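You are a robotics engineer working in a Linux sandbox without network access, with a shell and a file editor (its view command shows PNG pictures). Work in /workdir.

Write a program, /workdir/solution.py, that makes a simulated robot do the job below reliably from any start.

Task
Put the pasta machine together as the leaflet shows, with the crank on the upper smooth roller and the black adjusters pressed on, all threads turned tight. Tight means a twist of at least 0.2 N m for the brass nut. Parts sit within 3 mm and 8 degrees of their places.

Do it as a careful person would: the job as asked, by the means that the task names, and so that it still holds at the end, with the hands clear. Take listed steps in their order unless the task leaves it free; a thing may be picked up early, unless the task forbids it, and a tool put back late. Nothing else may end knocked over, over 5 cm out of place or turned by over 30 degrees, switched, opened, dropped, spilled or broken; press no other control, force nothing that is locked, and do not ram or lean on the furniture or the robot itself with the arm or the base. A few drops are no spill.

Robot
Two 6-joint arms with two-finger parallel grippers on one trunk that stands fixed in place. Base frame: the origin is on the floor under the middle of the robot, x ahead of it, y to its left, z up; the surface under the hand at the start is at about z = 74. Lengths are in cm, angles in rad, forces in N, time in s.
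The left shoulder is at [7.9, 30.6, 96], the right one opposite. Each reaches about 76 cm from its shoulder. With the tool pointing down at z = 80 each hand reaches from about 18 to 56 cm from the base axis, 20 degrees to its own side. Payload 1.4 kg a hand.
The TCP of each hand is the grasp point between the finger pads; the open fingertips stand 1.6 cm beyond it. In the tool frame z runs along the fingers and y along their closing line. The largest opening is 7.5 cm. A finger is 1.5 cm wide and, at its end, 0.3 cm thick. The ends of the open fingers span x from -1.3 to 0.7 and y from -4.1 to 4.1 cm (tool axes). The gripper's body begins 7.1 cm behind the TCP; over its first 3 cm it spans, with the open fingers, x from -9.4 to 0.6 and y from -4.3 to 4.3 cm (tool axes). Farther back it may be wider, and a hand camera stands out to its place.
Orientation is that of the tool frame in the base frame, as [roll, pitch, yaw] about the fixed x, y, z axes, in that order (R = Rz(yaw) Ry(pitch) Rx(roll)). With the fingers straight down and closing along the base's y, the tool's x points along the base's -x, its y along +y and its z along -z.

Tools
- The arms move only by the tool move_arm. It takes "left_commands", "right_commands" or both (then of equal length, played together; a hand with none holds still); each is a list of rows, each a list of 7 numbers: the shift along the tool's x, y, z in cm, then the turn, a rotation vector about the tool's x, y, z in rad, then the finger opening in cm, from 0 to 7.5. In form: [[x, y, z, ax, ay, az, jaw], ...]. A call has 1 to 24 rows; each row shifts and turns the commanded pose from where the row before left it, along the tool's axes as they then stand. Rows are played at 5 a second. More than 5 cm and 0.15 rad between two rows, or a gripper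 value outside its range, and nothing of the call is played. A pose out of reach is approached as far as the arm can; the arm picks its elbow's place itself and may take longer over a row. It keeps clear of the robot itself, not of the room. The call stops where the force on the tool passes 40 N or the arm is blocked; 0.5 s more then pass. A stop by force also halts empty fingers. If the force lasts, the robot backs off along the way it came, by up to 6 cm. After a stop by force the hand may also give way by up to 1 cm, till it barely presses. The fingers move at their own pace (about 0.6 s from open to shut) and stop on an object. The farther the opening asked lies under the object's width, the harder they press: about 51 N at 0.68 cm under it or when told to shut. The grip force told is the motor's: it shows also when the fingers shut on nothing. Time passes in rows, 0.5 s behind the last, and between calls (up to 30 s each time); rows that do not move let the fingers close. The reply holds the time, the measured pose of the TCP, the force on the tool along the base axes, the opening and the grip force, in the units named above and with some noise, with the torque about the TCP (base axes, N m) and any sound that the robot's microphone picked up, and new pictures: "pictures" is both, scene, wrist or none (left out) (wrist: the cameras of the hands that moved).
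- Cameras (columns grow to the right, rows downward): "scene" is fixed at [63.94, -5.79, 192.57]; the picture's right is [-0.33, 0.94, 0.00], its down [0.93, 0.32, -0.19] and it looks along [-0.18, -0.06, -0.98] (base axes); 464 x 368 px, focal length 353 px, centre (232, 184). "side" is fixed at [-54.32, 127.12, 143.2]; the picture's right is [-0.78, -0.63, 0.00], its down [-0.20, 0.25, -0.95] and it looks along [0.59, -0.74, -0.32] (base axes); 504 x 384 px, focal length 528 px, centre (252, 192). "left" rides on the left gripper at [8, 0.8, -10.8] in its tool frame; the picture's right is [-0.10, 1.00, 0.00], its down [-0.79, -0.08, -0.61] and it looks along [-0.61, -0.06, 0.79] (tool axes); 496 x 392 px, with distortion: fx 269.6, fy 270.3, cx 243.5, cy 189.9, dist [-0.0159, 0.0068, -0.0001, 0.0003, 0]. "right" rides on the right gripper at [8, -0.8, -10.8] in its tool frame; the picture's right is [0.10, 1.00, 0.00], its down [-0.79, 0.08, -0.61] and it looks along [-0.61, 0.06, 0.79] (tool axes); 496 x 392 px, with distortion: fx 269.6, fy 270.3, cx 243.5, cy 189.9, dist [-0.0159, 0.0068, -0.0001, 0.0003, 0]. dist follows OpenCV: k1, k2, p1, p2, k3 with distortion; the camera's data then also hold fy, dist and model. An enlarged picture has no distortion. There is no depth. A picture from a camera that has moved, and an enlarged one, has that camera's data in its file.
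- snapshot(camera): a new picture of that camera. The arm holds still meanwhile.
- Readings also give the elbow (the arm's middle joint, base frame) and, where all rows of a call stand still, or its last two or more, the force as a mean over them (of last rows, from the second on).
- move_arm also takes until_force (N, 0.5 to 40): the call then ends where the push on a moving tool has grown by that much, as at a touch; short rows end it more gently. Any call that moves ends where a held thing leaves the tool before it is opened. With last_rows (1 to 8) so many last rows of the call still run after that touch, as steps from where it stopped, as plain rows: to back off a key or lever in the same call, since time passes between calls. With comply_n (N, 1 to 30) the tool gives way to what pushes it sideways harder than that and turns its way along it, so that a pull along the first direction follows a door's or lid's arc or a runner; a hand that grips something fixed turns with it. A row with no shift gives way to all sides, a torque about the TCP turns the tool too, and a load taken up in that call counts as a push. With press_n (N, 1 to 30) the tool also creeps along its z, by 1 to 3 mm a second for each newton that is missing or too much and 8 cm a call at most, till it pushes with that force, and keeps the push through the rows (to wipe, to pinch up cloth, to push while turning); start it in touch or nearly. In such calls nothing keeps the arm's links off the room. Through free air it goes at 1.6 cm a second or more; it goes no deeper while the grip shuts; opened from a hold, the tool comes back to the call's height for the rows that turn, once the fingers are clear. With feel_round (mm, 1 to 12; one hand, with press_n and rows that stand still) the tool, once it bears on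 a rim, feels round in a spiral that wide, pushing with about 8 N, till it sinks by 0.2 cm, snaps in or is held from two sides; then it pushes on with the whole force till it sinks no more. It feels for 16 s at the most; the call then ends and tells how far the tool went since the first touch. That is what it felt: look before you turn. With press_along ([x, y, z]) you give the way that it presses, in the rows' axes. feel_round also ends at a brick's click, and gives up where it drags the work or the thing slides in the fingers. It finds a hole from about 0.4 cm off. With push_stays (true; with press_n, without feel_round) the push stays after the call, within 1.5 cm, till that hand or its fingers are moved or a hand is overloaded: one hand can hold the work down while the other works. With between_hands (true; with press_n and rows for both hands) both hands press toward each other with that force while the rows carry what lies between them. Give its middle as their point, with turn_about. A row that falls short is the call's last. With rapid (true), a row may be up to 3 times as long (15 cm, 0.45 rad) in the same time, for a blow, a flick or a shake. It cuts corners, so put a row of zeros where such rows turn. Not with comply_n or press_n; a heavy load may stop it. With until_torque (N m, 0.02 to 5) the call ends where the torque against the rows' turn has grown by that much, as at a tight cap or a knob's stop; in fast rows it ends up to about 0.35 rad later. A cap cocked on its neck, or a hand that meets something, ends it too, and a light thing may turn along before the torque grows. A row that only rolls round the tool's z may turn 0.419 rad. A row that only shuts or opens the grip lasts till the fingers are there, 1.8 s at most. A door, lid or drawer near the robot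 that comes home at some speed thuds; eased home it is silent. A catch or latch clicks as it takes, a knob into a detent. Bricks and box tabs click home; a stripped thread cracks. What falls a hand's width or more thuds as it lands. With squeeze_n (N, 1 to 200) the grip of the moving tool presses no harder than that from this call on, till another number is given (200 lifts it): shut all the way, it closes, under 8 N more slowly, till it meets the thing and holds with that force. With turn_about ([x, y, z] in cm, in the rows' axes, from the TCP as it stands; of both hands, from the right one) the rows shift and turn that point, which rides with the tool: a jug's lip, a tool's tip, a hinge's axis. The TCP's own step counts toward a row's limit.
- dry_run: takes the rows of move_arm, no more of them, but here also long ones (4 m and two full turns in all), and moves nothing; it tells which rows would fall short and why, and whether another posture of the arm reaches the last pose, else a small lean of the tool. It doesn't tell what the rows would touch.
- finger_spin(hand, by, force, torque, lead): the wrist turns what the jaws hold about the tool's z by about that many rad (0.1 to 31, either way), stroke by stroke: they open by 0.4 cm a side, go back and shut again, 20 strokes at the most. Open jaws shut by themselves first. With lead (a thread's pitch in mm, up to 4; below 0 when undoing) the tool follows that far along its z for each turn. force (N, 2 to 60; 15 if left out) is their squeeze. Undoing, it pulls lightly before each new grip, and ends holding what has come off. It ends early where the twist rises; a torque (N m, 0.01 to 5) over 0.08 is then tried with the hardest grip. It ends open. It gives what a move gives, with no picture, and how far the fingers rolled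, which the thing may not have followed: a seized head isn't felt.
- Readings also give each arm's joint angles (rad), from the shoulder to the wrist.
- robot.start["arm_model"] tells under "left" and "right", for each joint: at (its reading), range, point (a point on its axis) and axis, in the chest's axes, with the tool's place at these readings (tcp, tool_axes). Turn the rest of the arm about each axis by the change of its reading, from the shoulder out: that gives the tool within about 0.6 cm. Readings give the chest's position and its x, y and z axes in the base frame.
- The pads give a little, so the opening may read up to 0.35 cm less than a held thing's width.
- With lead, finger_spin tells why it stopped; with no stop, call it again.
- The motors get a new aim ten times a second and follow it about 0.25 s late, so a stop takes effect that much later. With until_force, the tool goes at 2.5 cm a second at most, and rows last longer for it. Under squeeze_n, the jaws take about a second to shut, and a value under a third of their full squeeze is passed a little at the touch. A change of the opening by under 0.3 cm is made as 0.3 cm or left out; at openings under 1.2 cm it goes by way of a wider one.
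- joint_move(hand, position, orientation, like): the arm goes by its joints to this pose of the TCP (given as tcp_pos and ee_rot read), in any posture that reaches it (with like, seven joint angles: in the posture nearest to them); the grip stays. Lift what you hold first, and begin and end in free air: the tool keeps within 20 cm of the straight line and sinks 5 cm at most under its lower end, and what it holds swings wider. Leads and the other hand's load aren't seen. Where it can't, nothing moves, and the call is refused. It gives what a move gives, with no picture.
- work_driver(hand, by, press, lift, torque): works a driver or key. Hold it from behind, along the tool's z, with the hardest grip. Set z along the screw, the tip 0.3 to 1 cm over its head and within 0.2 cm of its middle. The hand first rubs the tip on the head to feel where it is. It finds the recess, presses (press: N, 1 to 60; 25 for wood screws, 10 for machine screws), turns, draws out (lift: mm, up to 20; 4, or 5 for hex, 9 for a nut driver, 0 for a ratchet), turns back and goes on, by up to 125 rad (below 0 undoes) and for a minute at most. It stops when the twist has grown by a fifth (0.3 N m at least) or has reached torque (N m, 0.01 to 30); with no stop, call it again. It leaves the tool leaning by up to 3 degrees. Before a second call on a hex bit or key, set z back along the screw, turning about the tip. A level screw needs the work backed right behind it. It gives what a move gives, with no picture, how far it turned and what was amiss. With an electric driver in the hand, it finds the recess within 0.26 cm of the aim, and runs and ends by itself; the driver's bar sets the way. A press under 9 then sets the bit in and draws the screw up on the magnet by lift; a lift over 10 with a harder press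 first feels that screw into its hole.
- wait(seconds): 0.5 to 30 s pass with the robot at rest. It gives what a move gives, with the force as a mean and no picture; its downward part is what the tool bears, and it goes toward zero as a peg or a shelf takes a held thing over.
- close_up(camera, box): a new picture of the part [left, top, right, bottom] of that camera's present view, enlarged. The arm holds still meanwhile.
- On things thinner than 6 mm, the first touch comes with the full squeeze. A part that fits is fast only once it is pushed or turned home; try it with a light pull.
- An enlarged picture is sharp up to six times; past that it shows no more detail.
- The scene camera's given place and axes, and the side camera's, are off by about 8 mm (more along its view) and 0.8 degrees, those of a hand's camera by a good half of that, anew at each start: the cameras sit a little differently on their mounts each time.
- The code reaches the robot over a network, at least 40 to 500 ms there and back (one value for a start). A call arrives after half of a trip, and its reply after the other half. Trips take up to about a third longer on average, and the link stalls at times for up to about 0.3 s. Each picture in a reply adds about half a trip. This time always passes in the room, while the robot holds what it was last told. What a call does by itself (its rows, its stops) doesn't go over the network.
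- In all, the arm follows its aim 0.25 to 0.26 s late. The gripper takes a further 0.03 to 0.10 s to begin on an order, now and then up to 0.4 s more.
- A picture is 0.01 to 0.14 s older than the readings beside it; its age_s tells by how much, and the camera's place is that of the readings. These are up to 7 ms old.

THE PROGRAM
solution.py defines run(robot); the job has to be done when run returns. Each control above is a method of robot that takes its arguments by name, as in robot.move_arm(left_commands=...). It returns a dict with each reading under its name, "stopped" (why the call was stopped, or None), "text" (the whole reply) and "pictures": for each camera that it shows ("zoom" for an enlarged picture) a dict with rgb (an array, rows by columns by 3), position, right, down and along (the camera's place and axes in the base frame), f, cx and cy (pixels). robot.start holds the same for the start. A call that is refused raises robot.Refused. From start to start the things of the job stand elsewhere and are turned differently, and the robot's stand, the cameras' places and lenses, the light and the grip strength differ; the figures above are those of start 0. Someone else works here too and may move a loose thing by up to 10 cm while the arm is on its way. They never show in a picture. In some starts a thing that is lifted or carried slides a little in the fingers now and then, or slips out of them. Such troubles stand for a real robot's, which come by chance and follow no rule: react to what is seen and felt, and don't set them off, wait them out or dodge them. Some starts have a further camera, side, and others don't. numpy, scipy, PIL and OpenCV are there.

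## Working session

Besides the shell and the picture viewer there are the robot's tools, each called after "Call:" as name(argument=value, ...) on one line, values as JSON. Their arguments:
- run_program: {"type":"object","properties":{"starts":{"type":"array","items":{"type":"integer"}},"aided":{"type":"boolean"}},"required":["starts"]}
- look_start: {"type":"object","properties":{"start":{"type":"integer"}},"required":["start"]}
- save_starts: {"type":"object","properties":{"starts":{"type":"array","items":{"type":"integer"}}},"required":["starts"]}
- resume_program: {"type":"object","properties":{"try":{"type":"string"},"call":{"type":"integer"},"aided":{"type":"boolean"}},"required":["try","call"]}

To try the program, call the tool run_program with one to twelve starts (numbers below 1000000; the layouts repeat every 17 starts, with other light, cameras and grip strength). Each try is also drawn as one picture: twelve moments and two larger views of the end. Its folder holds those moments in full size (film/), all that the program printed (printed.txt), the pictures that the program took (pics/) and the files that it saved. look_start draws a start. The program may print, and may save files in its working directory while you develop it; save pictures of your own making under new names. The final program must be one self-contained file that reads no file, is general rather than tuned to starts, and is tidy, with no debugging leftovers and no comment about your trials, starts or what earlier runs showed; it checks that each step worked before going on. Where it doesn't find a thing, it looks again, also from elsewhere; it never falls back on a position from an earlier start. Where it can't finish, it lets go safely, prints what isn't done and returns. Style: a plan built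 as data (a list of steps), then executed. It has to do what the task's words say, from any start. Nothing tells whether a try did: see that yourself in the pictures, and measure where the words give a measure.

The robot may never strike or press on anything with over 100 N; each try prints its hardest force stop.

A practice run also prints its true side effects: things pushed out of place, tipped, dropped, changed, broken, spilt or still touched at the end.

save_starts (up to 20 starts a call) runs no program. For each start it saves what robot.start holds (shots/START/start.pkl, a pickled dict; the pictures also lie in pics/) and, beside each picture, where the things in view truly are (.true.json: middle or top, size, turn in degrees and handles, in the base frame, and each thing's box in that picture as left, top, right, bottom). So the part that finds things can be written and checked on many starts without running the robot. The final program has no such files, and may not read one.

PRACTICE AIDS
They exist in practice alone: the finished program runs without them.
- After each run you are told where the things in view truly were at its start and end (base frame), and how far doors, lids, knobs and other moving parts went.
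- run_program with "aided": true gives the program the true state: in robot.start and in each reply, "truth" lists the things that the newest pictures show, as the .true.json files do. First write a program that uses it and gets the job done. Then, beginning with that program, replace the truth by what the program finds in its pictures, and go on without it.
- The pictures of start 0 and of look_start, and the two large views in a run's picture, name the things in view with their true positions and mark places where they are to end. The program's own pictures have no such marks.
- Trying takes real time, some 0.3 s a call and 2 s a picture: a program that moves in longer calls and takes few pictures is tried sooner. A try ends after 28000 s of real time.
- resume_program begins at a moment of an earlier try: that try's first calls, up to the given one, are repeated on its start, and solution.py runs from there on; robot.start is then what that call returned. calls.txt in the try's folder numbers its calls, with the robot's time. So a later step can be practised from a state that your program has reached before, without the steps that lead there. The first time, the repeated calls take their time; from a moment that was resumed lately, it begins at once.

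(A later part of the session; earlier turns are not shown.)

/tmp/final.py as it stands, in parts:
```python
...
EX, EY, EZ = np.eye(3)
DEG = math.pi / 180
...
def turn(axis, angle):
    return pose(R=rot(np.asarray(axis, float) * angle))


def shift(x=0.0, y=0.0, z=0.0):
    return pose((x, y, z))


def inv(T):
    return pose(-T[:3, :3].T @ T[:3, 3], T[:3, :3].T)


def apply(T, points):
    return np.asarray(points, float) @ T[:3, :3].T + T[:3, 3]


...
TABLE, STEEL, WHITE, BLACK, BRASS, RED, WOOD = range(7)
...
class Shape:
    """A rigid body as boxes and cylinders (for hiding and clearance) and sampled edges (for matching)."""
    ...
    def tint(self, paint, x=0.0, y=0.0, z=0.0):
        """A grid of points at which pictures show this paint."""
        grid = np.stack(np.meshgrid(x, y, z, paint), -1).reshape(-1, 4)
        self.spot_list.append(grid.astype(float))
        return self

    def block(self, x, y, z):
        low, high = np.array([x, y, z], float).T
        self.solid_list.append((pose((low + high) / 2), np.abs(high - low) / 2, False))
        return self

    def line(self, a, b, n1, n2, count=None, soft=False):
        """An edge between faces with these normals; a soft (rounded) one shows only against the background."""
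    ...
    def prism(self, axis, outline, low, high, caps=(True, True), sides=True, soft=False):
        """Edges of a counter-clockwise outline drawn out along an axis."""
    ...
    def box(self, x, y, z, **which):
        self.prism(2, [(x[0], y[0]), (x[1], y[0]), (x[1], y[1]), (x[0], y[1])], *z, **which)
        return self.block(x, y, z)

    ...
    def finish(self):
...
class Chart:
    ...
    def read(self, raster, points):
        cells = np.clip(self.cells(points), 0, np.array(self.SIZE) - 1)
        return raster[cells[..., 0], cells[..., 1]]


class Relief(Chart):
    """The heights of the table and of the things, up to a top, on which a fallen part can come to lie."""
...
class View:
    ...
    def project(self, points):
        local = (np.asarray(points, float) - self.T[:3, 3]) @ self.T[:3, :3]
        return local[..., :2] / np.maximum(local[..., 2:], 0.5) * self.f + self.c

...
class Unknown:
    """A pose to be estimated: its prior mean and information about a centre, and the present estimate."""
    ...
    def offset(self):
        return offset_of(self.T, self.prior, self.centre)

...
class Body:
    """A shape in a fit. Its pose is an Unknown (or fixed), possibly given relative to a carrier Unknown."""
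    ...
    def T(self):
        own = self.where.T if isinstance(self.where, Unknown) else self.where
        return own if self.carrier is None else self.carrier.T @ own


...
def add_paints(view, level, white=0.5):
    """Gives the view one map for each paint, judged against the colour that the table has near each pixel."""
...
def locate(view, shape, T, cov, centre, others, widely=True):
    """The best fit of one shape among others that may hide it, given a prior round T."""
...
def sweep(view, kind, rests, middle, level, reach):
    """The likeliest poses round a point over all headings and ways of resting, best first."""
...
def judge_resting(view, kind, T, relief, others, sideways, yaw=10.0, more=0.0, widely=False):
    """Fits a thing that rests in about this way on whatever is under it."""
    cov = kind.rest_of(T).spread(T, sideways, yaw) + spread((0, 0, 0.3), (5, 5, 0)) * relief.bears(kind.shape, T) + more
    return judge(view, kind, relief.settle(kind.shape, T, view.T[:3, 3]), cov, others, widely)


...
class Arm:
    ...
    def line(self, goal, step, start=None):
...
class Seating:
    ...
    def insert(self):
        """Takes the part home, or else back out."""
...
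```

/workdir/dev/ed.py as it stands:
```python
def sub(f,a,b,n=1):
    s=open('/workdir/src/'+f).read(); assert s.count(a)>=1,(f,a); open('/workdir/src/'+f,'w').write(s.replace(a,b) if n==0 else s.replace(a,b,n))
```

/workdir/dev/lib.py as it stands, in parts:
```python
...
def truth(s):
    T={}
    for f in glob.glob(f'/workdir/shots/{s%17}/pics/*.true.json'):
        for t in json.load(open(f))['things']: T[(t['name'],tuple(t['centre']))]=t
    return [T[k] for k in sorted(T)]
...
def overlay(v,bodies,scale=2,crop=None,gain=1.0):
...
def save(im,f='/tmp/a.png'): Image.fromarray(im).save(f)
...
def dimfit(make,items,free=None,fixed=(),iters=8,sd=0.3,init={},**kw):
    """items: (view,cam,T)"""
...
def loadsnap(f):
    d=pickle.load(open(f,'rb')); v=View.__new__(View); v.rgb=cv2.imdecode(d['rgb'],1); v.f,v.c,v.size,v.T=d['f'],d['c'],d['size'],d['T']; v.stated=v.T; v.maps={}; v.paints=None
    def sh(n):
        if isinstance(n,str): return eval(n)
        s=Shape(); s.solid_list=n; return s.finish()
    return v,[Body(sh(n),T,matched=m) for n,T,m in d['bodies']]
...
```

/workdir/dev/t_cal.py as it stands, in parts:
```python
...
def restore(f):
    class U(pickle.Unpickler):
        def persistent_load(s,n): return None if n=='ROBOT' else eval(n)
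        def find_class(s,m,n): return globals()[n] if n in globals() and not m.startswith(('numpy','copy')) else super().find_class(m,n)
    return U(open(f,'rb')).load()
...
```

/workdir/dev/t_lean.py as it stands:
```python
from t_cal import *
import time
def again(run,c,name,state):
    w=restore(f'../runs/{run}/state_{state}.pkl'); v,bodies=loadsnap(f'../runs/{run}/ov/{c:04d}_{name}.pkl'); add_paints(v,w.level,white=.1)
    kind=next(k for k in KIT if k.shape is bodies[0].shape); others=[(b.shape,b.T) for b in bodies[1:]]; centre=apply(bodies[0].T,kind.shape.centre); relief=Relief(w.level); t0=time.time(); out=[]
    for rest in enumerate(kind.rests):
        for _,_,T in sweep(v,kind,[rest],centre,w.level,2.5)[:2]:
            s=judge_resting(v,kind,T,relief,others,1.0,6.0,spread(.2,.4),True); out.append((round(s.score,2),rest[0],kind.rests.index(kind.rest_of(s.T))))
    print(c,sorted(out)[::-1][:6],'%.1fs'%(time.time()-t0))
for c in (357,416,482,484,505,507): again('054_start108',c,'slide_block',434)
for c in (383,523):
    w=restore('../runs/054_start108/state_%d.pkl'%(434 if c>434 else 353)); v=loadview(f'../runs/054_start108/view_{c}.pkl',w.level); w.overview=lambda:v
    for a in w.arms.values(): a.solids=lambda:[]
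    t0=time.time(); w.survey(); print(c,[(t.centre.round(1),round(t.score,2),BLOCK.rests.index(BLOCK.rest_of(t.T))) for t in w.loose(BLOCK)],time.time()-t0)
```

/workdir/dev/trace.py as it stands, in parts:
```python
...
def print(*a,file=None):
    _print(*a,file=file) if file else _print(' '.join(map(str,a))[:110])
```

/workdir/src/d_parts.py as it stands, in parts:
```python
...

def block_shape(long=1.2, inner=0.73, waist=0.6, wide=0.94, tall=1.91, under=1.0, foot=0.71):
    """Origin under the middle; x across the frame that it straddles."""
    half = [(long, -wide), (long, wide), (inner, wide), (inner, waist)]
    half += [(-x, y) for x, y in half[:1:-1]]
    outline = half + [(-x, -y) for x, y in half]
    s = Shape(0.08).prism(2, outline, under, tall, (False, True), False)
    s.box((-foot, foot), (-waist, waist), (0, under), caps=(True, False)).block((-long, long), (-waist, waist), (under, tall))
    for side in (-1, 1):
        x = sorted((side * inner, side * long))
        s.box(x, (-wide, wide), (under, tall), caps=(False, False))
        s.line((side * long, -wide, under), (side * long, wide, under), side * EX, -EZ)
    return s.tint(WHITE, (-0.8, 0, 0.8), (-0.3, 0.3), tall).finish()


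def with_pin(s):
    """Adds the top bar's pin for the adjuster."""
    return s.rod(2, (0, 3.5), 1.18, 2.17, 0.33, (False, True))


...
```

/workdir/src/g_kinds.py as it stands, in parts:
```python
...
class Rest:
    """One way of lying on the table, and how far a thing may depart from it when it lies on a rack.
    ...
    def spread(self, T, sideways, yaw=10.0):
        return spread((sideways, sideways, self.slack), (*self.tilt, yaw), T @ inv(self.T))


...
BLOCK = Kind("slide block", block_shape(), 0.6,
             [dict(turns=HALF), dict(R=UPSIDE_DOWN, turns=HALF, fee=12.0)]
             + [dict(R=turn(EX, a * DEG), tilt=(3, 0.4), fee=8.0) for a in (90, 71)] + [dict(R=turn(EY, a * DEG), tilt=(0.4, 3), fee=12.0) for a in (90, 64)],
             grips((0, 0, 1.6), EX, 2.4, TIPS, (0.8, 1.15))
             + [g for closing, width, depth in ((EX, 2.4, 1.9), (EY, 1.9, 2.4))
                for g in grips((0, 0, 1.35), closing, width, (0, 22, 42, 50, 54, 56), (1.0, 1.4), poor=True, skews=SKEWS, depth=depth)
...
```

```bash
cd /workdir/dev; cat > /tmp/t.py <<'E'
import sys; sys.path.insert(0,'/workdir/dev')
from t_cal import *
ims=[]
for c in (482,484,505,507):
    run='054_start108'; w=restore(f'../runs/{run}/state_434.pkl'); v,bodies=loadsnap(f'../runs/{run}/ov/{c:04d}_slide_block.pkl'); add_paints(v,w.level,white=.1)
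    kind=BLOCK; others=[(b.shape,b.T) for b in bodies[1:]]; centre=apply(bodies[0].T,kind.shape.centre); relief=Relief(w.level)
    s=max((judge_resting(v,kind,T,relief,others,1.0,6.0,spread(.2,.4),True) for _,_,T in sweep(v,kind,[(5,kind.rests[5])],centre,w.level,2.5)[:2]),key=lambda s:s.score)
    print(c,s.score,s.paint,s.T[2,:3],apply(s.T,kind.shape.corners)[:,2].min()-w.level)
    im=overlay(v,[Body(kind.shape,s.T)],2.4); p=(v.project(s.centre)*2.4).astype(int); ims.append(im[p[1]-190:p[1]+190,p[0]-190:p[0]+190])
save(np.hstack(ims),'/tmp/m.jpg')
E
python3 /tmp/t.py; sed -n 1,125p ../src/c_shape.py
```

```text
482 0.7401947506730759 0.6666666666666667 [-0.902  0.001  0.433] -0.0076949282824188
484 0.6747709656158913 0.6666666666666667 [-0.899  0.     0.439] 0.07333265995480076
505 0.5970785667878716 1.0 [-0.896 -0.     0.444] 0.06248323543017875
507 0.6231998084985866 1.0 [-0.878 -0.     0.478] -0.0037389868002719595
# ---------------------------------------------------------------- shapes: solids and the edges a camera sees

TABLE, STEEL, WHITE, BLACK, BRASS, RED, WOOD = range(7)
AXIS_FRAME = [np.roll(np.eye(3), -(k + 1), axis=1) for k in range(3)]


class Shape:
    """A rigid body as boxes and cylinders (for hiding and clearance) and sampled edges (for matching)."""

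    def __init__(self, spacing=0.2):
        self.spacing = spacing
        self.solid_list, self.edge_list, self.cones, self.spot_list = [], [], [], []

    def tint(self, paint, x=0.0, y=0.0, z=0.0):
        """A grid of points at which pictures show this paint."""
        grid = np.stack(np.meshgrid(x, y, z, paint), -1).reshape(-1, 4)
        self.spot_list.append(grid.astype(float))
        return self

    def block(self, x, y, z):
        low, high = np.array([x, y, z], float).T
        self.solid_list.append((pose((low + high) / 2), np.abs(high - low) / 2, False))
        return self

    def line(self, a, b, n1, n2, count=None, soft=False):
        """An edge between faces with these normals; a soft (rounded) one shows only against the background."""
        a, b = np.array(a, float), np.array(b, float)
        count = count or max(1, round(np.linalg.norm(b - a) / self.spacing))
        s = (np.arange(count)[:, None] + 0.5) / count
        rest = np.tile(np.concatenate([unit(b - a), unit(n1), unit(n2), [soft]]), (count, 1))
        self.edge_list.append(np.hstack([a + s * (b - a), rest]))
        return self

    def prism(self, axis, outline, low, high, caps=(True, True), sides=True, soft=False):
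        """Edges of a counter-clockwise outline drawn out along an axis."""
        F = AXIS_FRAME[axis]
        points = np.array(outline, float)
        after = np.roll(points, -1, 0)
        normals = [F @ (d[1], -d[0], 0) for d in unit(after - points)]
        for i, (a, b) in enumerate(zip(points, after)):
            for level, sign, shown in zip((low, high), (-1, 1), caps):
                if shown:
                    self.line(F @ (*a, level), F @ (*b, level), normals[i], sign * F[:, 2], soft=soft)
            if sides:
                self.line(F @ (*a, low), F @ (*a, high), normals[i - 1], normals[i], soft=soft)
        return self

    def box(self, x, y, z, **which):
        self.prism(2, [(x[0], y[0]), (x[1], y[0]), (x[1], y[1]), (x[0], y[1])], *z, **which)
        return self.block(x, y, z)

    def circle(self, axis, centre, level, radius, n1=(0, 1), n2=(1, 0), soft=False):
        """A rim; the normals of its two faces are given as (radial, axial)."""
        F = AXIS_FRAME[axis]
        count = max(14, round(6 * radius / self.spacing))
        a = np.arange(count) * 2 * math.pi / count
        radial = np.outer(np.cos(a), F[:, 0]) + np.outer(np.sin(a), F[:, 1])
        faces = [unit(n[0] * radial + n[1] * F[:, 2]) for n in (n1, n2)]
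        self.edge_list.append(np.hstack([F @ (*centre, level) + radius * radial, np.cross(F[:, 2], radial), *faces,
                                         np.full((count, 1), soft)]))
        return self

    def rod(self, axis, centre, low, high, radius, rims=(True, True), outline=True, bevel=0.0):
        F = AXIS_FRAME[axis]
        self.solid_list.append((pose(F @ (*centre, (low + high) / 2), F), np.array([radius, radius, (high - low) / 2]), True))
        if outline:
            self.cones.append((F @ (*centre, low + bevel), F @ (*centre, high - bevel), radius))
        for level, sign, shown in zip((low, high), (-1, 1), rims):
            if shown and bevel:
                self.circle(axis, centre, level, radius - bevel, (0, sign), (1, sign))
                self.circle(axis, centre, level - sign * bevel, radius, (1, sign), (1, 0))
            elif shown:
                self.circle(axis, centre, level, radius, (0, sign))
        return self

    def hole(self, axis, centre, level, radius, sign=1):
        return self.circle(axis, centre, level, radius, (0, sign), (0, sign))

    def finish(self):
        self.edges = np.vstack(self.edge_list) if self.edge_list else np.zeros((0, 13))
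        spots = np.vstack(self.spot_list or [np.zeros((0, 4))])
        self.spots, self.paints = spots[:, :3], spots[:, 3].astype(int)
        self.frames = np.array([s[0] for s in self.solid_list])
        self.halves = np.array([s[1] for s in self.solid_list])
        self.round = np.array([s[2] for s in self.solid_list])
        ring = np.arange(12) * math.pi / 6
        corners = np.array([(x, y, z) for x in (-1, 1) for y in (-1, 1) for z in (-1, 1)])
        barrel = np.array([(math.cos(a), math.sin(a), z) for a in ring for z in (-1, 1)])
        self.hulls = [apply(T, (barrel if is_round else corners) * half) for T, half, is_round in self.solid_list]
        self.corners = np.vstack(self.hulls)
        self.centre = (self.corners.min(0) + self.corners.max(0)) / 2
        self.radius = float(np.linalg.norm(self.corners - self.centre, axis=1).max())
        self.outline, self.skin = self.surface(1.5), self.surface(min(0.5, self.radius / 4))
        return self

    def surface(self, spacing):
        """Points over the solids, close enough together for clearance checks."""
        points = []
        for T, half, is_round in self.solid_list:
            grid = np.stack(np.meshgrid(*(np.linspace(-1, 1, 1 + min(20, math.ceil(2 * h / spacing))) for h in half)), -1).reshape(-1, 3)
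            grid = grid[np.abs(grid).max(1) == 1]
            if is_round:
                grid[:, :2] /= np.maximum(1, np.hypot(grid[:, :1], grid[:, 1:2]))
            points.append(apply(T, grid * half))
        points = np.vstack(points)
        return points[np.unique(np.round(points / (0.6 * spacing)), axis=0, return_index=True)[1]]

    def contour(self, eye):
        """Points and directions of the edges that face an eye at this place (in the shape's own frame)."""
        sight = unit(eye - self.edges[:, :3])
        facing = np.stack([(sight * self.edges[:, k:k + 3]).sum(1) for k in (6, 9)])
        found = [self.edges[(facing.max(0) > 0.08) & ((facing.min(0) < 0.05) | (self.edges[:, 12] == 0)), :6]]
        for a, b, radius in self.cones:
            along = unit(b - a)
            across = eye - a - along * ((eye - a) @ along)
            far = np.linalg.norm(across)
            if far > 1.5 * radius:
                count = max(2, round(np.linalg.norm(b - a) / self.spacing))
                axis = a + (np.arange(count)[:, None] + 0.5) / count * (b - a)
                cos = radius / far
                for sign in (-1, 1):
                    offset = radius * (cos * across + sign * math.sqrt(1 - cos * cos) * np.cross(along, across)) / far
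                    found.append(np.hstack([axis + offset, np.tile(along, (count, 1))]))
        return np.vstack(found)
```

View /tmp/m.jpg

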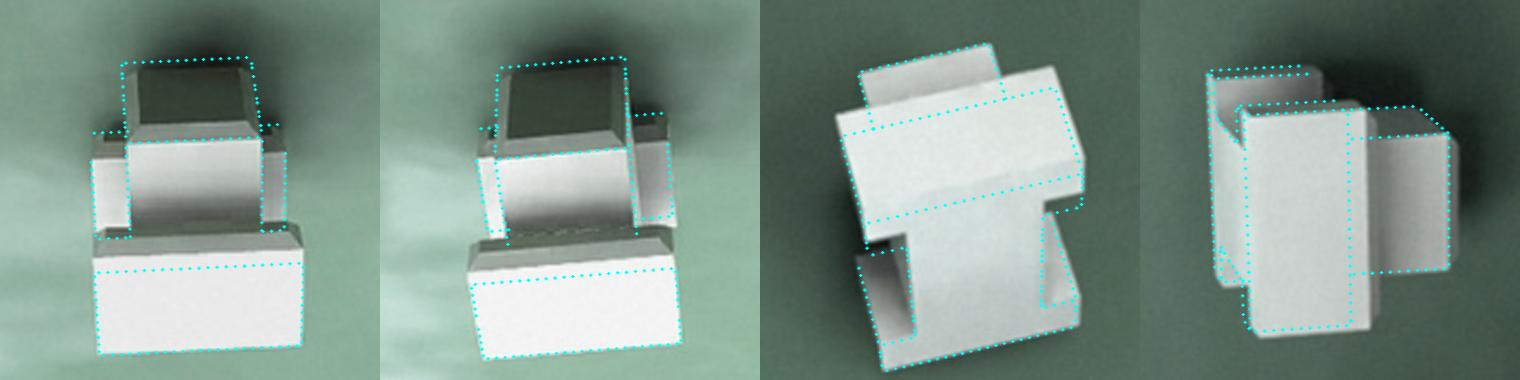

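```bash
cd /workdir/dev; cat > /tmp/t.py <<'E'
import sys; sys.path.insert(0,'/workdir/dev')
from t_cal import *
def blk(long=1.2, inner=0.73, waist=0.6, wide=0.94, tall=1.91, under=0.92, foot=0.71, bevel=0.13, rise=0.13, ease=0.13, drop=0.13):
    half = [(long, -wide), (long, wide), (inner, wide), (inner, waist)]
    half += [(-x, y) for x, y in half[:1:-1]]
    s = Shape(0.08).prism(2, half + [(-x, -y) for x, y in half], under, tall, (False, True), False)
    def chamfered(x, y, low, high, inset, up):
        s.box(x, y, (low + up, high), caps=(False, False))
        corners = np.array([(x[0], y[0]), (x[1], y[0]), (x[1], y[1]), (x[0], y[1])])
        inner = corners + inset * np.sign(corners.mean(0) - corners)
        for k, n in enumerate((-EY, EX, EY, -EX)):
            s.line((*corners[k], low + up), (*corners[k - 3], low + up), n, n - EZ).line((*inner[k], low), (*inner[k - 3], low), n - EZ, -EZ)
    chamfered((-foot, foot), (-waist, waist), 0, under, bevel, rise)
    s.block((-long, long), (-waist, waist), (under, tall))
    for side in (-1, 1): chamfered(sorted((side * inner, side * long)), (-wide, wide), under - drop, tall, ease, drop)
    return s.tint(WHITE, (-0.8, 0, 0.8), (-0.3, 0.3), tall).finish()
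items=[]; run='054_start108'; w=restore(f'../runs/{run}/state_434.pkl')
for c in (482,484,505,507):
    v,bodies=loadsnap(f'../runs/{run}/ov/{c:04d}_slide_block.pkl'); add_paints(v,w.level,white=.1)
    kind=BLOCK; others=[(b.shape,b.T) for b in bodies[1:]]; centre=apply(bodies[0].T,kind.shape.centre); relief=Relief(w.level)
    rest=Rest(kind.shape,turn(EY,59*DEG))
    T=sweep(v,kind,[(5,rest)],centre,w.level,2.5)[0][2]
    b=locate(v,blk(),T,spread(.5,5),centre,[]); print(c,b.support,b.T[2,:3])
    items.append((v,Unknown(v.T,spread(.5,5),centre),b.T))
for f in sorted(glob.glob('../runs/053_start10[0-5]/ov/*_slide_block.pkl'))[::4]:
    v,bodies=loadsnap(f); items.append((v,Unknown(v.T,spread(.2,2),bodies[0].T[:3,3]),bodies[0].T))
S=dimfit(blk,items,sd=.1,fixed=('long',))
ims=[]
for v,cam,T in items[:8]:
    print('%.2f %.2f'%tuple(locate(v,s,T,spread(.2,2),T[:3,3],[]).support for s in (BLOCK.shape,S)),(v.T@inv(cam.prior if hasattr(cam,'prior') else v.T)@T)[2,:3])
    im=overlay(v,[Body(S,T)],2.4); p=(v.project(apply(T,S.centre))*2.4).astype(int); im=np.pad(im,((200,200),(200,200),(0,0))); ims.append(im[p[1]+10:p[1]+390,p[0]+10:p[0]+390])
save(np.vstack([np.hstack(ims[:4]),np.hstack(ims[4:])]),'/tmp/m.jpg')
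E
python3 /tmp/t.py
```

```text
482 0.856875522859578 [-0.861  0.008  0.508]
484 0.8385788513364708 [-0.861  0.002  0.509]
505 0.8544965140407853 [-0.871 -0.001  0.491]
507 0.7046118342687901 [-0.861 -0.002  0.508]
blk inner=0.72(0), waist=0.60(0), wide=0.95(0), tall=1.95(1), under=0.95(1), foot=0.70(0), bevel=0.14(1), rise=0.10(1), ease=0.23(1), drop=0.05(1)
0.76 0.93 [-0.859  0.009  0.511]
0.75 0.89 [-0.856  0.001  0.517]
0.73 0.85 [-0.873 -0.001  0.488]
0.67 0.82 [-0.857  0.001  0.515]
0.97 0.98 [ 0.003 -0.     1.   ]
0.79 0.91 [ 0.002 -0.001  1.   ]
0.95 0.96 [-0.002  0.002  1.   ]
0.97 0.98 [-0.     1.    -0.001]
```

View /tmp/m.jpg

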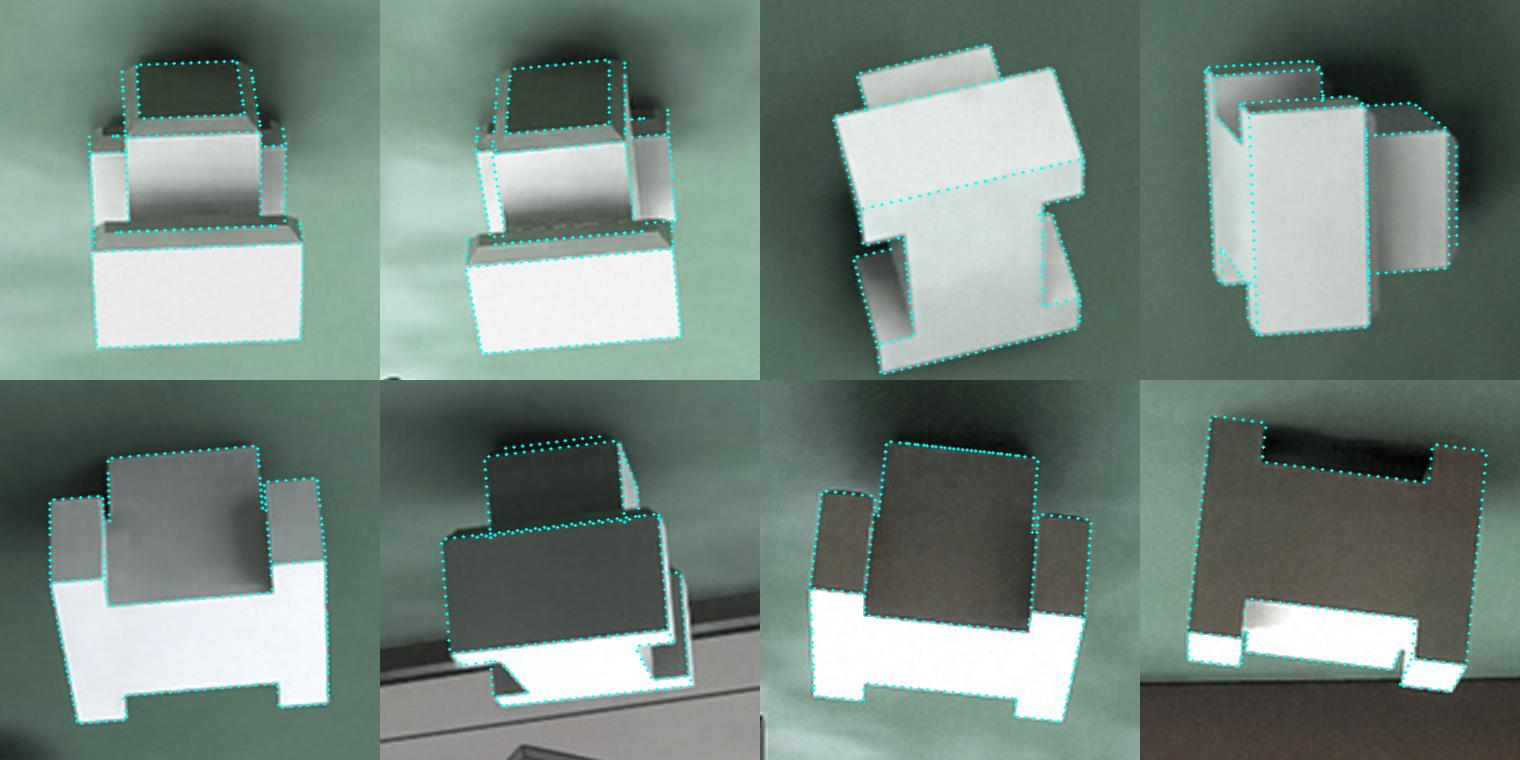

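```bash
cd /workdir/dev; python3 - <<'E'
from lib import *
print({t['name']:t['size'] for t in truth(0)})
E
sed -n 1,112p ../src/m_seat.py; grep -n "^SEATS" -B14 -A22 ../src/m_seat.py | cut -c1-200 | tail -45
```

```text
{'brass nut': [2.5, 2.5, 1.9], 'crank handle': [8.0, 2.0, 7.5], 'gear guard': [3.2, 11.6, 10.8], 'machine base': [24.4, 15.0, 13.2], 'ribbed roller': [21.3, 2.6, 2.6], 'side frame': [1.4, 13.2, 10.2], 'slide block': [2.4, 1.9, 2.0], 'smooth roller': [21.3, 2.6, 2.6], 'top bar': [1.6, 13.2, 2.2]}
# ---------------------------------------------------------------- seating a part in the machine

class Seat:
    """Where a part belongs in the machine's frame, and the straight way in.

    gates are the heights over the seat at which the part can catch (at the first also by ledge lower), rest is the
    height to which it sinks by itself, shy is an offset that keeps it off its neighbours till the last gate,
    push lists the forces that send it home, and rolls are the turns about the way in with which it is put on.
    A watched seat takes only such grips as let the hand's camera see the machine."""

    def __init__(self, name, kind, T, gates, out=EZ, ledge=0.0, rest=0.0, shy=(0, 0, 0), most_lean=math.pi, push=(), rolls=(0.0,), watched=True):
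        self.name, self.kind, self.T, self.gates, self.out, self.ledge, self.watched = name, kind, T, gates, out, ledge, watched
        self.rest, self.shy, self.most_lean, self.push = rest, np.array(shy, float), most_lean, push
        self.entries = [T @ turn(out, roll) for roll in rolls]

    def stations(self, world, thing, holder=None):
        way = world.machine[:3, :3] @ self.out * (self.gates[0] + HOVER)
        most_lean = self.most_lean + 8 * DEG * bool(holder)
        return [Station(world, thing, world.machine @ T, way, True, self.watched, most_lean, holder) for T in self.entries]


HOVER = 1.2
PROBES = [math.sqrt(max(0, k - 2)) * np.array([math.cos(2.4 * k), math.sin(2.4 * k)]) for k in range(32)]


def fetch(world, seat):
    """Gets a part for this seat into a hand that can seat it, regripping on the table if need be."""
    for arm in world.arms.values():
        if arm.held:
            look_at_held(world, arm)
            T = handiest(seat.stations(world, arm.held, arm), world.obstacles()) if arm.held.kind is seat.kind else None
            if T is not None:
                return use(world, arm), T
            put_away(world, arm)
    is_found = lambda least: any(t.score > least for t in world.loose(seat.kind))
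    if not is_found(0.6):
        look_over_table(world)
    if not is_found(0.6 if seat.kind in world.fallen or any(kind is seat.kind for kind, _ in world.refuted) else 0.0):
        search_closely(world, seat.kind)
    for thing in in_the_way(world, world.machine, [t for t in world.loose() if t.fell and t.score > 0.6]):
        set_aside(world, thing)
    for _ in range(10):
        things, options = sorted(world.loose(seat.kind), key=lambda t: t.score < 0.6), []
        if not things:
            raise Trouble(f"no {seat.kind.name} is in sight")
        for thing in things:
            chain = plan_move(world, thing, seat.stations(world, thing))
            if chain:
                price = len(chain) + chain[0][0].best[chain[0][1]] / 8 + 3 * (thing.score < 0.6)
                options.append((price, len(options), thing, chain))
                if price < 2:
                    break
        if not options:
            make_room(world, things)
            continue
        _, _, thing, chain = min(options)
        start, column, station = chain[0]
        arm, T, grip = start.choice(column)
        if pick(world, use(world, arm), thing, T, grip):
            if station.final:
                return arm, station.choice(column)[1]
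            put_down(world, arm, station.choice(column)[1])
    raise Trouble(f"no grip works for the {seat.kind.name}")


class Seating:
    """A held part on its way into a seat."""

    def __init__(self, world, arm, seat, T):
        self.world, self.arm, self.seat, self.thing = world, arm, seat, arm.held
        wanted = inv(world.machine) @ T
        self.T = min((seat.kind.twin_nearest(entry, wanted) for entry in seat.entries), key=lambda entry: gap(entry, wanted)[1])
        self.hold, self.width = arm.hold, arm.width
        self.across = np.array([axis for axis in np.eye(3) if not axis @ seat.out])
        self.target, self.bias, self.tapped, self.highest = np.zeros(3), np.zeros(3), None, {}

    def tool(self, height, aside=(0, 0, 0), twist=0.0):
        """The tool's pose with the part at this height over its seat."""
        T = nudge(self.T, np.concatenate([height * self.seat.out + aside, twist * self.seat.out]))
        return self.world.machine @ T @ inv(self.arm.grasp)

    @property
    def place(self):
        """The offset of the part's tip from its seat, in the machine's axes."""
        return (inv(self.world.machine) @ self.arm.tool @ self.arm.grasp)[:3, 3] - self.T[:3, 3]

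    @property
    def height(self):
        return self.place @ self.seat.out

    @property
    def aside(self):
        return self.place - self.height * self.seat.out

    @property
    def tilt(self):
        return rotvec(inv(self.world.machine) @ self.arm.tool @ self.arm.grasp @ inv(self.T))

    def picture(self):
        """A picture of the part and its seat, already used to place the machine."""
        world, arm = self.world, self.arm
        around = apply(world.machine, self.T[:3, 3] + np.array([(x, y, z) for x in (-4, 4) for y in (-6, 6) for z in (-3, 2)]))
        view = world.close_up(arm, np.vstack([apply(arm.tool @ arm.grasp, arm.held.shape.corners), around]), 1.0)
        if not world.sight_machine(arm, view):
            seen = world.shows_machine(arm, arm.tool[None])[0] and look_at_machine(world, arm) or look_at_machine(world, None)
            if self.seat.watched and not seen:
                raise Trouble("the machine is not where it was")
            view.T = arm.camera
        return view

    def fit_part(self, view, offset, along, sideways):
        """Fits the part near this offset from its seat, with given doubts along its way in and across it."""
360-        seating.take_again(height)
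361-        if is_home(height):
362-            seating.withdraw()
363-            arm.hold, arm.held.pin = arm.hold @ FLIPS[1], np.zeros(4)
364-            raise Trouble(f"{seat.name} is the wrong way round")
365-    seating.withdraw()
366-    raise Trouble(f"{seat.name} does not go home")
367-
368-
369-def nearest_arm(world, seat):
370-    return min(world.arms.values(), key=lambda arm: np.linalg.norm(arm.tool[:3, 3] - apply(world.machine, seat.T[:3, 3])))
371-
372-
373-ENDS = (("guard", -ROD), ("crank", ROD))
374:SEATS = ([Seat(f"the side frame at the {end} end", FRAME, shift(x, 0, 1.2), (12.0, 0.62), watched=False) for end, x in ENDS[::-1]]
375-         + [Seat(f"the {tier} {kind.name}", kind, shift(0, y, z), (11.95 - z,), ledge=0.55)
376-            for tier, z in (("lower", 5.5), ("upper", 8.1)) for kind, y in ((SMOOTH, 3.5), (RIBBED, -3.5))]
377-         + [Seat(f"the {side} slide block at the {end} end", BLOCK, shift(x, y, 8.7), (2.1, 1.1))
378-            for side, y in (("rear", 3.5), ("front", -3.5)) for end, x in ENDS]
379-         + [Seat(f"the top bar at the {end} end", BAR, shift(x, 0, 10.8), (2.4, 0.6)) for end, x in ENDS]
380-         + [Seat(f"the brass nut at the {end} end", NUT, shift(x, 0, 11.95), (1.25,), rest=0.67, most_lean=2 * DEG) for end, x in ENDS]
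381-         + [Seat("the gear guard", GUARD, shift(-11.3, 0, 1.2), (10.8, 0.62), shy=(-0.3, 0, 0))]
382-         + [Seat(f"the adjuster at the {end} end", ADJUSTER, shift(x, 3.5, 12.0), (1.0,), most_lean=2 * DEG, push=(5, 10, 15, 20, 24))
383-            for end, x in ENDS]
384-         + [Seat("the crank", CRANK, shift(9.1, 3.5, 8.1), (2.1,), out=EX, push=(4,), rolls=(QUARTER, -QUARTER))])
```

```bash
cd /workdir/dev; python3 - <<'E'
from ed import sub
import re
s=open('../src/d_parts.py').read()
a=s.index('def block_shape'); b=s.index('def with_pin')
s=s[:a]+'''def block_shape(long=1.2, inner=0.72, waist=0.6, wide=0.95, tall=2.0, under=1.0, foot=0.7, bevel=0.15):
    """Origin under the middle; x across the frame that it straddles."""
    half = [(long, -wide), (long, wide), (inner, wide), (inner, waist)]
    half += [(-x, y) for x, y in half[:1:-1]]
    outline = half + [(-x, -y) for x, y in half]
    s = Shape(0.08).prism(2, outline, under, tall, (False, True), False).block((-long, long), (-waist, waist), (under, tall))
    s.stake((-foot, foot), (-waist, waist), (0, under), bevel)
    for x in ((-long, -inner), (inner, long)):
        s.stake(x, (-wide, wide), (under - bevel, tall), bevel)
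    return s.tint(WHITE, (-0.8, 0, 0.8), (-0.3, 0.3), tall).finish()


'''+s[b:]
open('../src/d_parts.py','w').write(s)
sub('c_shape.py','''    def circle(self, axis''','''    def stake(self, x, y, z, bevel):
        """An upright box with bevelled lower edges and no upper ones."""
        rim = np.array([(x[0], y[0]), (x[1], y[0]), (x[1], y[1]), (x[0], y[1])])
        sole = rim + bevel * np.sign(rim.mean(0) - rim)
        for k, side in enumerate((-EY, EX, EY, -EX)):
            self.line((*rim[k], z[0] + bevel), (*rim[k - 3], z[0] + bevel), side, side - EZ)
            self.line((*sole[k], z[0]), (*sole[k - 3], z[0]), side - EZ, -EZ)
        return self.box(x, y, (z[0] + bevel, z[1]), caps=(False, False)).block(sole[:2, 0], sole[1:3, 1], z)

    def circle(self, axis''')
sub('g_kinds.py','for a in (90, 71)]','for a in (90, 67.6)]')
sub('g_kinds.py','for a in (90, 64)]','for a in (90, 59.5)]')
sub('m_seat.py','BLOCK, shift(x, y, 8.7), (2.1, 1.1))','BLOCK, shift(x, y, 8.6), (2.1, 1.1))')
E
python3 t_stable.py 2>&1 | head -8; python3 t_lean.py; cat > /tmp/t.py <<'E'
import sys; sys.path.insert(0,'/workdir/dev')
from t_cal import *
old=[];new=[]
import re
for run in sorted(glob.glob('../runs/05[34]_*')):
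    log=open(run+'/log.txt').read()
    for f in sorted(glob.glob(run+'/ov/*_held.pkl')+glob.glob(run+'/ov/*_measure.pkl'))[::3]:
        v,b=loadsnap(f)
        if b[0].shape is not BLOCK.shape: continue
        c=int(f.split('/')[-1][:4]); m=re.findall(r'c%d p\d+ t\d+ (?:held|measure) slide block support (\S+)'%c,log)
        T=b[0].T@shift(z=-.09); r=locate(v,BLOCK.shape,T,spread(.2,2),T[:3,3],[(x.shape,x.T) for x in b[1:]])
        if m: old.append((float(m[-1]),r.support,'held' in f,*(T[:3,:3].T@r.where.offset[:3])))
o=np.array(old)
for h in (1,0): print(h,(o[:,2]==h).sum(),o[o[:,2]==h].mean(0),o[o[:,2]==h].std(0),o[o[:,2]==h].min(0))
E
python3 /tmp/t.py; python3 t_sv.py 053_start100 053_start102 054_start107 054_start109 052_start65 052_start98
```

```text
slide block com [ 0.  -0.   1.2]
   down [ 0. -1. -0.] share 23% h 0.95 nearest rest 2 off 0
   down [ 0.   -0.92 -0.38] share 20% h 0.95 nearest rest 3 off 0
   down [ 0. -0.  1.] share 19% h 0.80 nearest rest 1 off 0
   down [ 0.86 -0.   -0.51] share 15% h 1.14 nearest rest 5 off 0
   down [-1. -0. -0.] share 13% h 1.20 nearest rest 4 off 0
   down [-0.  0. -1.] share 4% h 1.20 nearest rest 0 off 0
   down [-0.   -0.24  0.97] share 1% h 1.01 nearest rest 1 off 14
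357 [(np.float64(0.92), 0, 0), (np.float64(0.44), 3, 3), (np.float64(0.3), 2, 2), (np.float64(0.29), 5, 5), (np.float64(0.23), 4, 4), (np.float64(0.23), 4, 4)] 1.8s
416 [(np.float64(0.95), 0, 0), (np.float64(0.43), 3, 3), (np.float64(0.42), 2, 2), (np.float64(0.34), 5, 5), (np.float64(0.26), 4, 4), (np.float64(0.26), 2, 2)] 1.5s
482 [(np.float64(0.86), 5, 5), (np.float64(0.59), 4, 4), (np.float64(0.55), 0, 0), (np.float64(0.54), 4, 4), (np.float64(0.41), 3, 3), (np.float64(0.38), 1, 1)] 1.3s
484 [(np.float64(0.83), 5, 5), (np.float64(0.49), 0, 0), (np.float64(0.48), 4, 4), (np.float64(0.46), 4, 4), (np.float64(0.39), 3, 3), (np.float64(0.36), 2, 2)] 1.3s
505 [(np.float64(0.83), 5, 5), (np.float64(0.38), 0, 0), (np.float64(0.35), 4, 4), (np.float64(0.31), 2, 2), (np.float64(0.29), 3, 3), (np.float64(0.29), 3, 3)] 2.0s
507 [(np.float64(0.74), 5, 5), (np.float64(0.47), 4, 4), (np.float64(0.43), 3, 3), (np.float64(0.38), 2, 2), (np.float64(0.35), 0, 0), (np.float64(0.34), 2, 2)] 2.0s
383 [(array([57.4, 43.1, 75.2]), np.float64(0.8), 0), (array([63. , 37.8, 75.2]), np.float64(0.71), 5)] 3.965893030166626
523 [(array([ 37.1, -10.7,  75.2]), np.float64(0.72), 5)] 2.6113784313201904
1 59 [0.863 0.86  1.    0.002 0.021 0.013] [0.077 0.089 0.    0.017 0.037 0.025] [ 0.67   0.582  1.    -0.066 -0.059 -0.048]
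sight None support 0.92 seen 870 strain 0.8 [ 1.511 -0.505 -0.533] [-0.032  0.74  -0.02 ]
survey gear guard [([64.0, -1.6, 79.4], 140, np.float64(0.84))]
survey side frame [([54.3, -31.5, 79.8], 90, np.float64(0.89)), ([54.3, -24.5, 79.8], 90, np.float64(0.86))]
survey ribbed roller [([53.2, 32.8, 76.1], -100, np.float64(0.86)), ([40.2, 35.0, 76.1], -98, np.float64(0.65))]
survey smooth roller [([46.8, 33.9, 76.0], -99, np.float64(0.87)), ([69.9, 26.6, 76.0], 7, np.float64(0.63))]
survey top bar [([28.5, -20.7, 75.9], -177, np.float64(0.89)), ([38.1, -32.4, 76.0], 95, np.float64(0.86))]
survey crank [([33.3, -7.5, 75.0], -93, np.float64(0.78))]
survey slide block [([63.3, 14.5, 75.0], 155, np.float64(0.75)), ([60.4, 9.2, 75.0], 13, np.float64(0.67)), ([66.2, 9.5, 75.0], 0, np.float64(0.66)), ([49.9, 17.2, 75.0], 21, np.float64(0.66))]
survey brass nut [([52.2, -15.3, 75.0], 0, np.float64(0.83)), ([38.6, 16.8, 75.0], 0, np.float64(0.8))]
survey adjuster [([40.5, -40.4, 75.2], -173, np.float64(0.83)), ([34.8, -39.9, 75.2], -125, np.float64(0.76))]
survey roller rack [([50.0, 33.8, 75.5], 80, np.float64(0.76))]
survey frame rack [([54.6, -27.8, 74.8], 0, np.float64(0.68))]
survey bar rack [([36.7, -27.7, 74.6], 85, np.float64(0.89))]
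100 |gua 84 |fra 88 85 |rol 85 65 |rol 86 62 |bar 89 86 |cra 77 |blo 74 67 65 65 |nut 83 80 |adj 82 75 |rac 76 |rac 67 |rac 88 9s
sight None support 0.88 seen 772 strain 0.5 [-1.244 -0.427 -0.62 ] [ 0.143 -0.475 -0.67 ]
survey gear guard [([61.9, -1.2, 79.4], 9, np.float64(0.79))]
survey side frame [([56.4, -37.8, 79.8], 95, np.float64(0.9)), ([57.0, -44.8, 79.8], 95, np.float64(0.88))]
survey ribbed roller [([41.4, 26.4, 76.1], -105, np.float64(0.87)), ([53.9, 23.1, 76.1], -105, np.float64(0.83))]
survey smooth roller [([47.6, 24.7, 76.0], -105, np.float64(0.96)), ([67.2, 19.9, 75.8], 162, np.float64(0.65))]
survey top bar [([60.6, -27.2, 75.7], -83, np.float64(0.92)), ([40.0, -54.3, 75.8], -84, np.float64(0.79))]
survey crank [([35.3, -19.8, 75.0], -91, np.float64(0.82))]
survey slide block [([65.6, -14.4, 75.0], 93, np.float64(0.86)), ([34.8, 0.5, 75.0], 31, np.float64(0.76)), ([30.5, -10.3, 75.0], 32, np.float64(0.71)), ([38.6, 9.5, 75.0], 140, np.float64(0.7))]
survey brass nut [([33.5, -45.1, 75.0], 0, np.float64(0.91)), ([35.7, -27.7, 75.0], 0, np.float64(0.79))]
survey adjuster [([48.4, -29.9, 75.2], 177, np.float64(0.8)), ([51.7, -51.6, 75.2], -46, np.float64(0.7))]
survey roller rack [([51.0, 24.4, 75.5], 75, np.float64(0.72))]
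survey frame rack [([56.4, -41.6, 74.8], 5, np.float64(0.74))]
survey bar rack [([38.0, -35.7, 74.6], 90, np.float64(0.9))]
102 |gua 78 |fra 89 88 |rol 87 82 |rol 96 64 |bar 92 78 |cra 81 |blo 85 76 71 70 |nut 91 78 |adj 80 70 |rac 72 |rac 73 |rac 89 6s
sight None support 0.87 seen 841 strain 0.0 [ 0.094 -0.615 -0.195] [0.067 0.033 0.005]
survey gear guard [([63.2, -4.3, 79.4], 166, np.float64(0.84))]
survey side frame [([58.8, -35.4, 79.8], 100, np.float64(0.91)), ([57.5, -28.5, 79.8], 100, np.float64(0.9))]
survey ribbed roller [([32.0, 23.1, 76.0], -96, np.float64(0.66)), ([45.1, 22.3, 76.0], -95, np.float64(0.65))]
survey smooth roller [([38.7, 22.7, 76.0], -94, np.float64(0.75)), ([56.0, 29.5, 75.9], 98, np.float64(0.68))]
survey top bar [([40.4, -25.4, 75.8], 62, np.float64(0.91)), ([37.9, -31.7, 75.8], -123, np.float64(0.8))]
survey crank [([37.2, -10.8, 75.0], -83, np.float64(0.8))]
survey slide block [([65.3, 7.0, 75.0], 38, np.float64(0.89)), ([53.0, -19.7, 75.0], 61, np.float64(0.84)), ([59.6, 13.4, 75.0], 111, np.float64(0.82)), ([33.8, -18.4, 75.0], 54, np.float64(0.82))]
survey brass nut [([39.4, 4.8, 75.0], 0, np.float64(0.83)), ([32.1, -41.7, 75.0], 0, np.float64(0.79))]
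survey adjuster [([59.4, -49.2, 75.2], -103, np.float64(0.73)), ([40.3, -52.3, 75.2], -148, np.float64(0.72))]
survey roller rack [([42.1, 23.0, 75.5], 87, np.float64(0.74))]
survey frame rack [([57.9, -32.3, 74.8], 10, np.float64(0.79))]
survey bar rack [([39.6, -29.1, 74.6], 57, np.float64(0.82))]
107 |gua 83 |fra 91 90 |rol 66 65 |rol 74 68 |bar 90 79 |cra 79 |blo 89 84 82 81 |nut 82 79 |adj 72 71 |rac 74 |rac 79 |rac 82 8s
sight None support 0.92 seen 882 strain 1.3 [-1.753  0.073  1.146] [ 0.097 -0.779  0.181]
survey gear guard [([67.6, 0.3, 79.4], 60, np.float64(0.82))]
survey side frame [([54.0, -25.8, 79.8], 96, np.float64(0.83)), ([54.5, -32.6, 79.8], 96, np.float64(0.82))]
survey ribbed roller [([61.5, 30.9, 76.0], 67, np.float64(0.84)), ([32.0, 27.9, 76.2], -84, np.float64(0.61))]
survey smooth roller [([38.1, 28.4, 76.1], -85, np.float64(0.86)), ([51.5, 29.6, 76.0], -84, np.float64(0.65))]
survey top bar [([35.6, -28.7, 75.8], -101, np.float64(0.87)), ([28.2, -37.2, 75.7], 24, np.float64(0.75))]
survey crank [([35.5, 2.2, 75.0], -84, np.float64(0.7))]
survey slide block [([62.3, -18.2, 75.0], 95, np.float64(0.85)), ([61.3, -12.2, 75.0], 139, np.float64(0.82)), ([64.8, 8.1, 75.0], 147, np.float64(0.8)), ([36.9, 14.3, 75.0], 168, np.float64(0.76))]
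survey brass nut [([65.5, -24.7, 74.9], 0, np.float64(0.94)), ([35.7, -12.0, 74.9], 0, np.float64(0.86))]
survey adjuster [([46.0, -40.5, 75.1], 30, np.float64(0.77)), ([38.6, -45.0, 75.1], 28, np.float64(0.75))]
survey roller rack [([41.3, 29.2, 75.4], 95, np.float64(0.89))]
survey frame rack [([54.4, -29.8, 74.8], 97, np.float64(0.54))]
survey bar rack [([35.0, -31.4, 74.6], 78, np.float64(0.78))]
109 |gua 81 |fra 83 81 |rol 83 61 |rol 86 64 |bar 87 75 |cra 70 |blo 84 82 79 75 |nut 93 85 |adj 77 74 |rac 89 |rac 54 |rac 78 6s/tmp/t.py:14: RuntimeWarning: Mean of empty slice.
  for h in (1,0): print(h,(o[:,2]==h).sum(),o[o[:,2]==h].mean(0),o[o[:,2]==h].std(0),o[o[:,2]==h].min(0))
numpy/_core/_methods.py:136: RuntimeWarning: invalid value encountered in divide
  ret = um.true_divide(
numpy/_core/_methods.py:222: RuntimeWarning: Degrees of freedom <= 0 for slice
  ret = _var(a, axis=axis, dtype=dtype, out=out, ddof=ddof,
numpy/_core/_methods.py:180: RuntimeWarning: invalid value encountered in divide
  arrmean = um.true_divide(arrmean, div, out=arrmean,
numpy/_core/_methods.py:211: RuntimeWarning: invalid value encountered in divide
  ret = um.true_divide(
Traceback (most recent call last):
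  File "/tmp/t.py", line 14, in <module>
    for h in (1,0): print(h,(o[:,2]==h).sum(),o[o[:,2]==h].mean(0),o[o[:,2]==h].std(0),o[o[:,2]==h].min(0))
                                                                                       ~~~~~~~~~~~~~~~~^^^
ValueError: zero-size array to reduction operation minimum which has no identity
Traceback (most recent call last):
  File "/workdir/dev/t_sv.py", line 23, in <module>
    t0=time.time(); w,v=replay(r); print(report(w,int(r.split('start')[1])),'%.0fs'%(time.time()-t0))
                        ~~~~~~^^^
  File "/workdir/dev/t_sv.py", line 7, in replay
    f=sorted(glob.glob(f'/workdir/runs/{run}/state_*.pkl'),key=lambda f:int(f.split('_')[-1][:-4]))[0]
      ~~~~~~~~~~~~~~~~~~~~~~~~~~~~~~~~~~~~~~~~~~~~~~~~~~~~~~~~~~~~~~~~~~~~~~~~~~~~~~~~~~~~~~~~~~~~~^^^
IndexError: list index out of range
```

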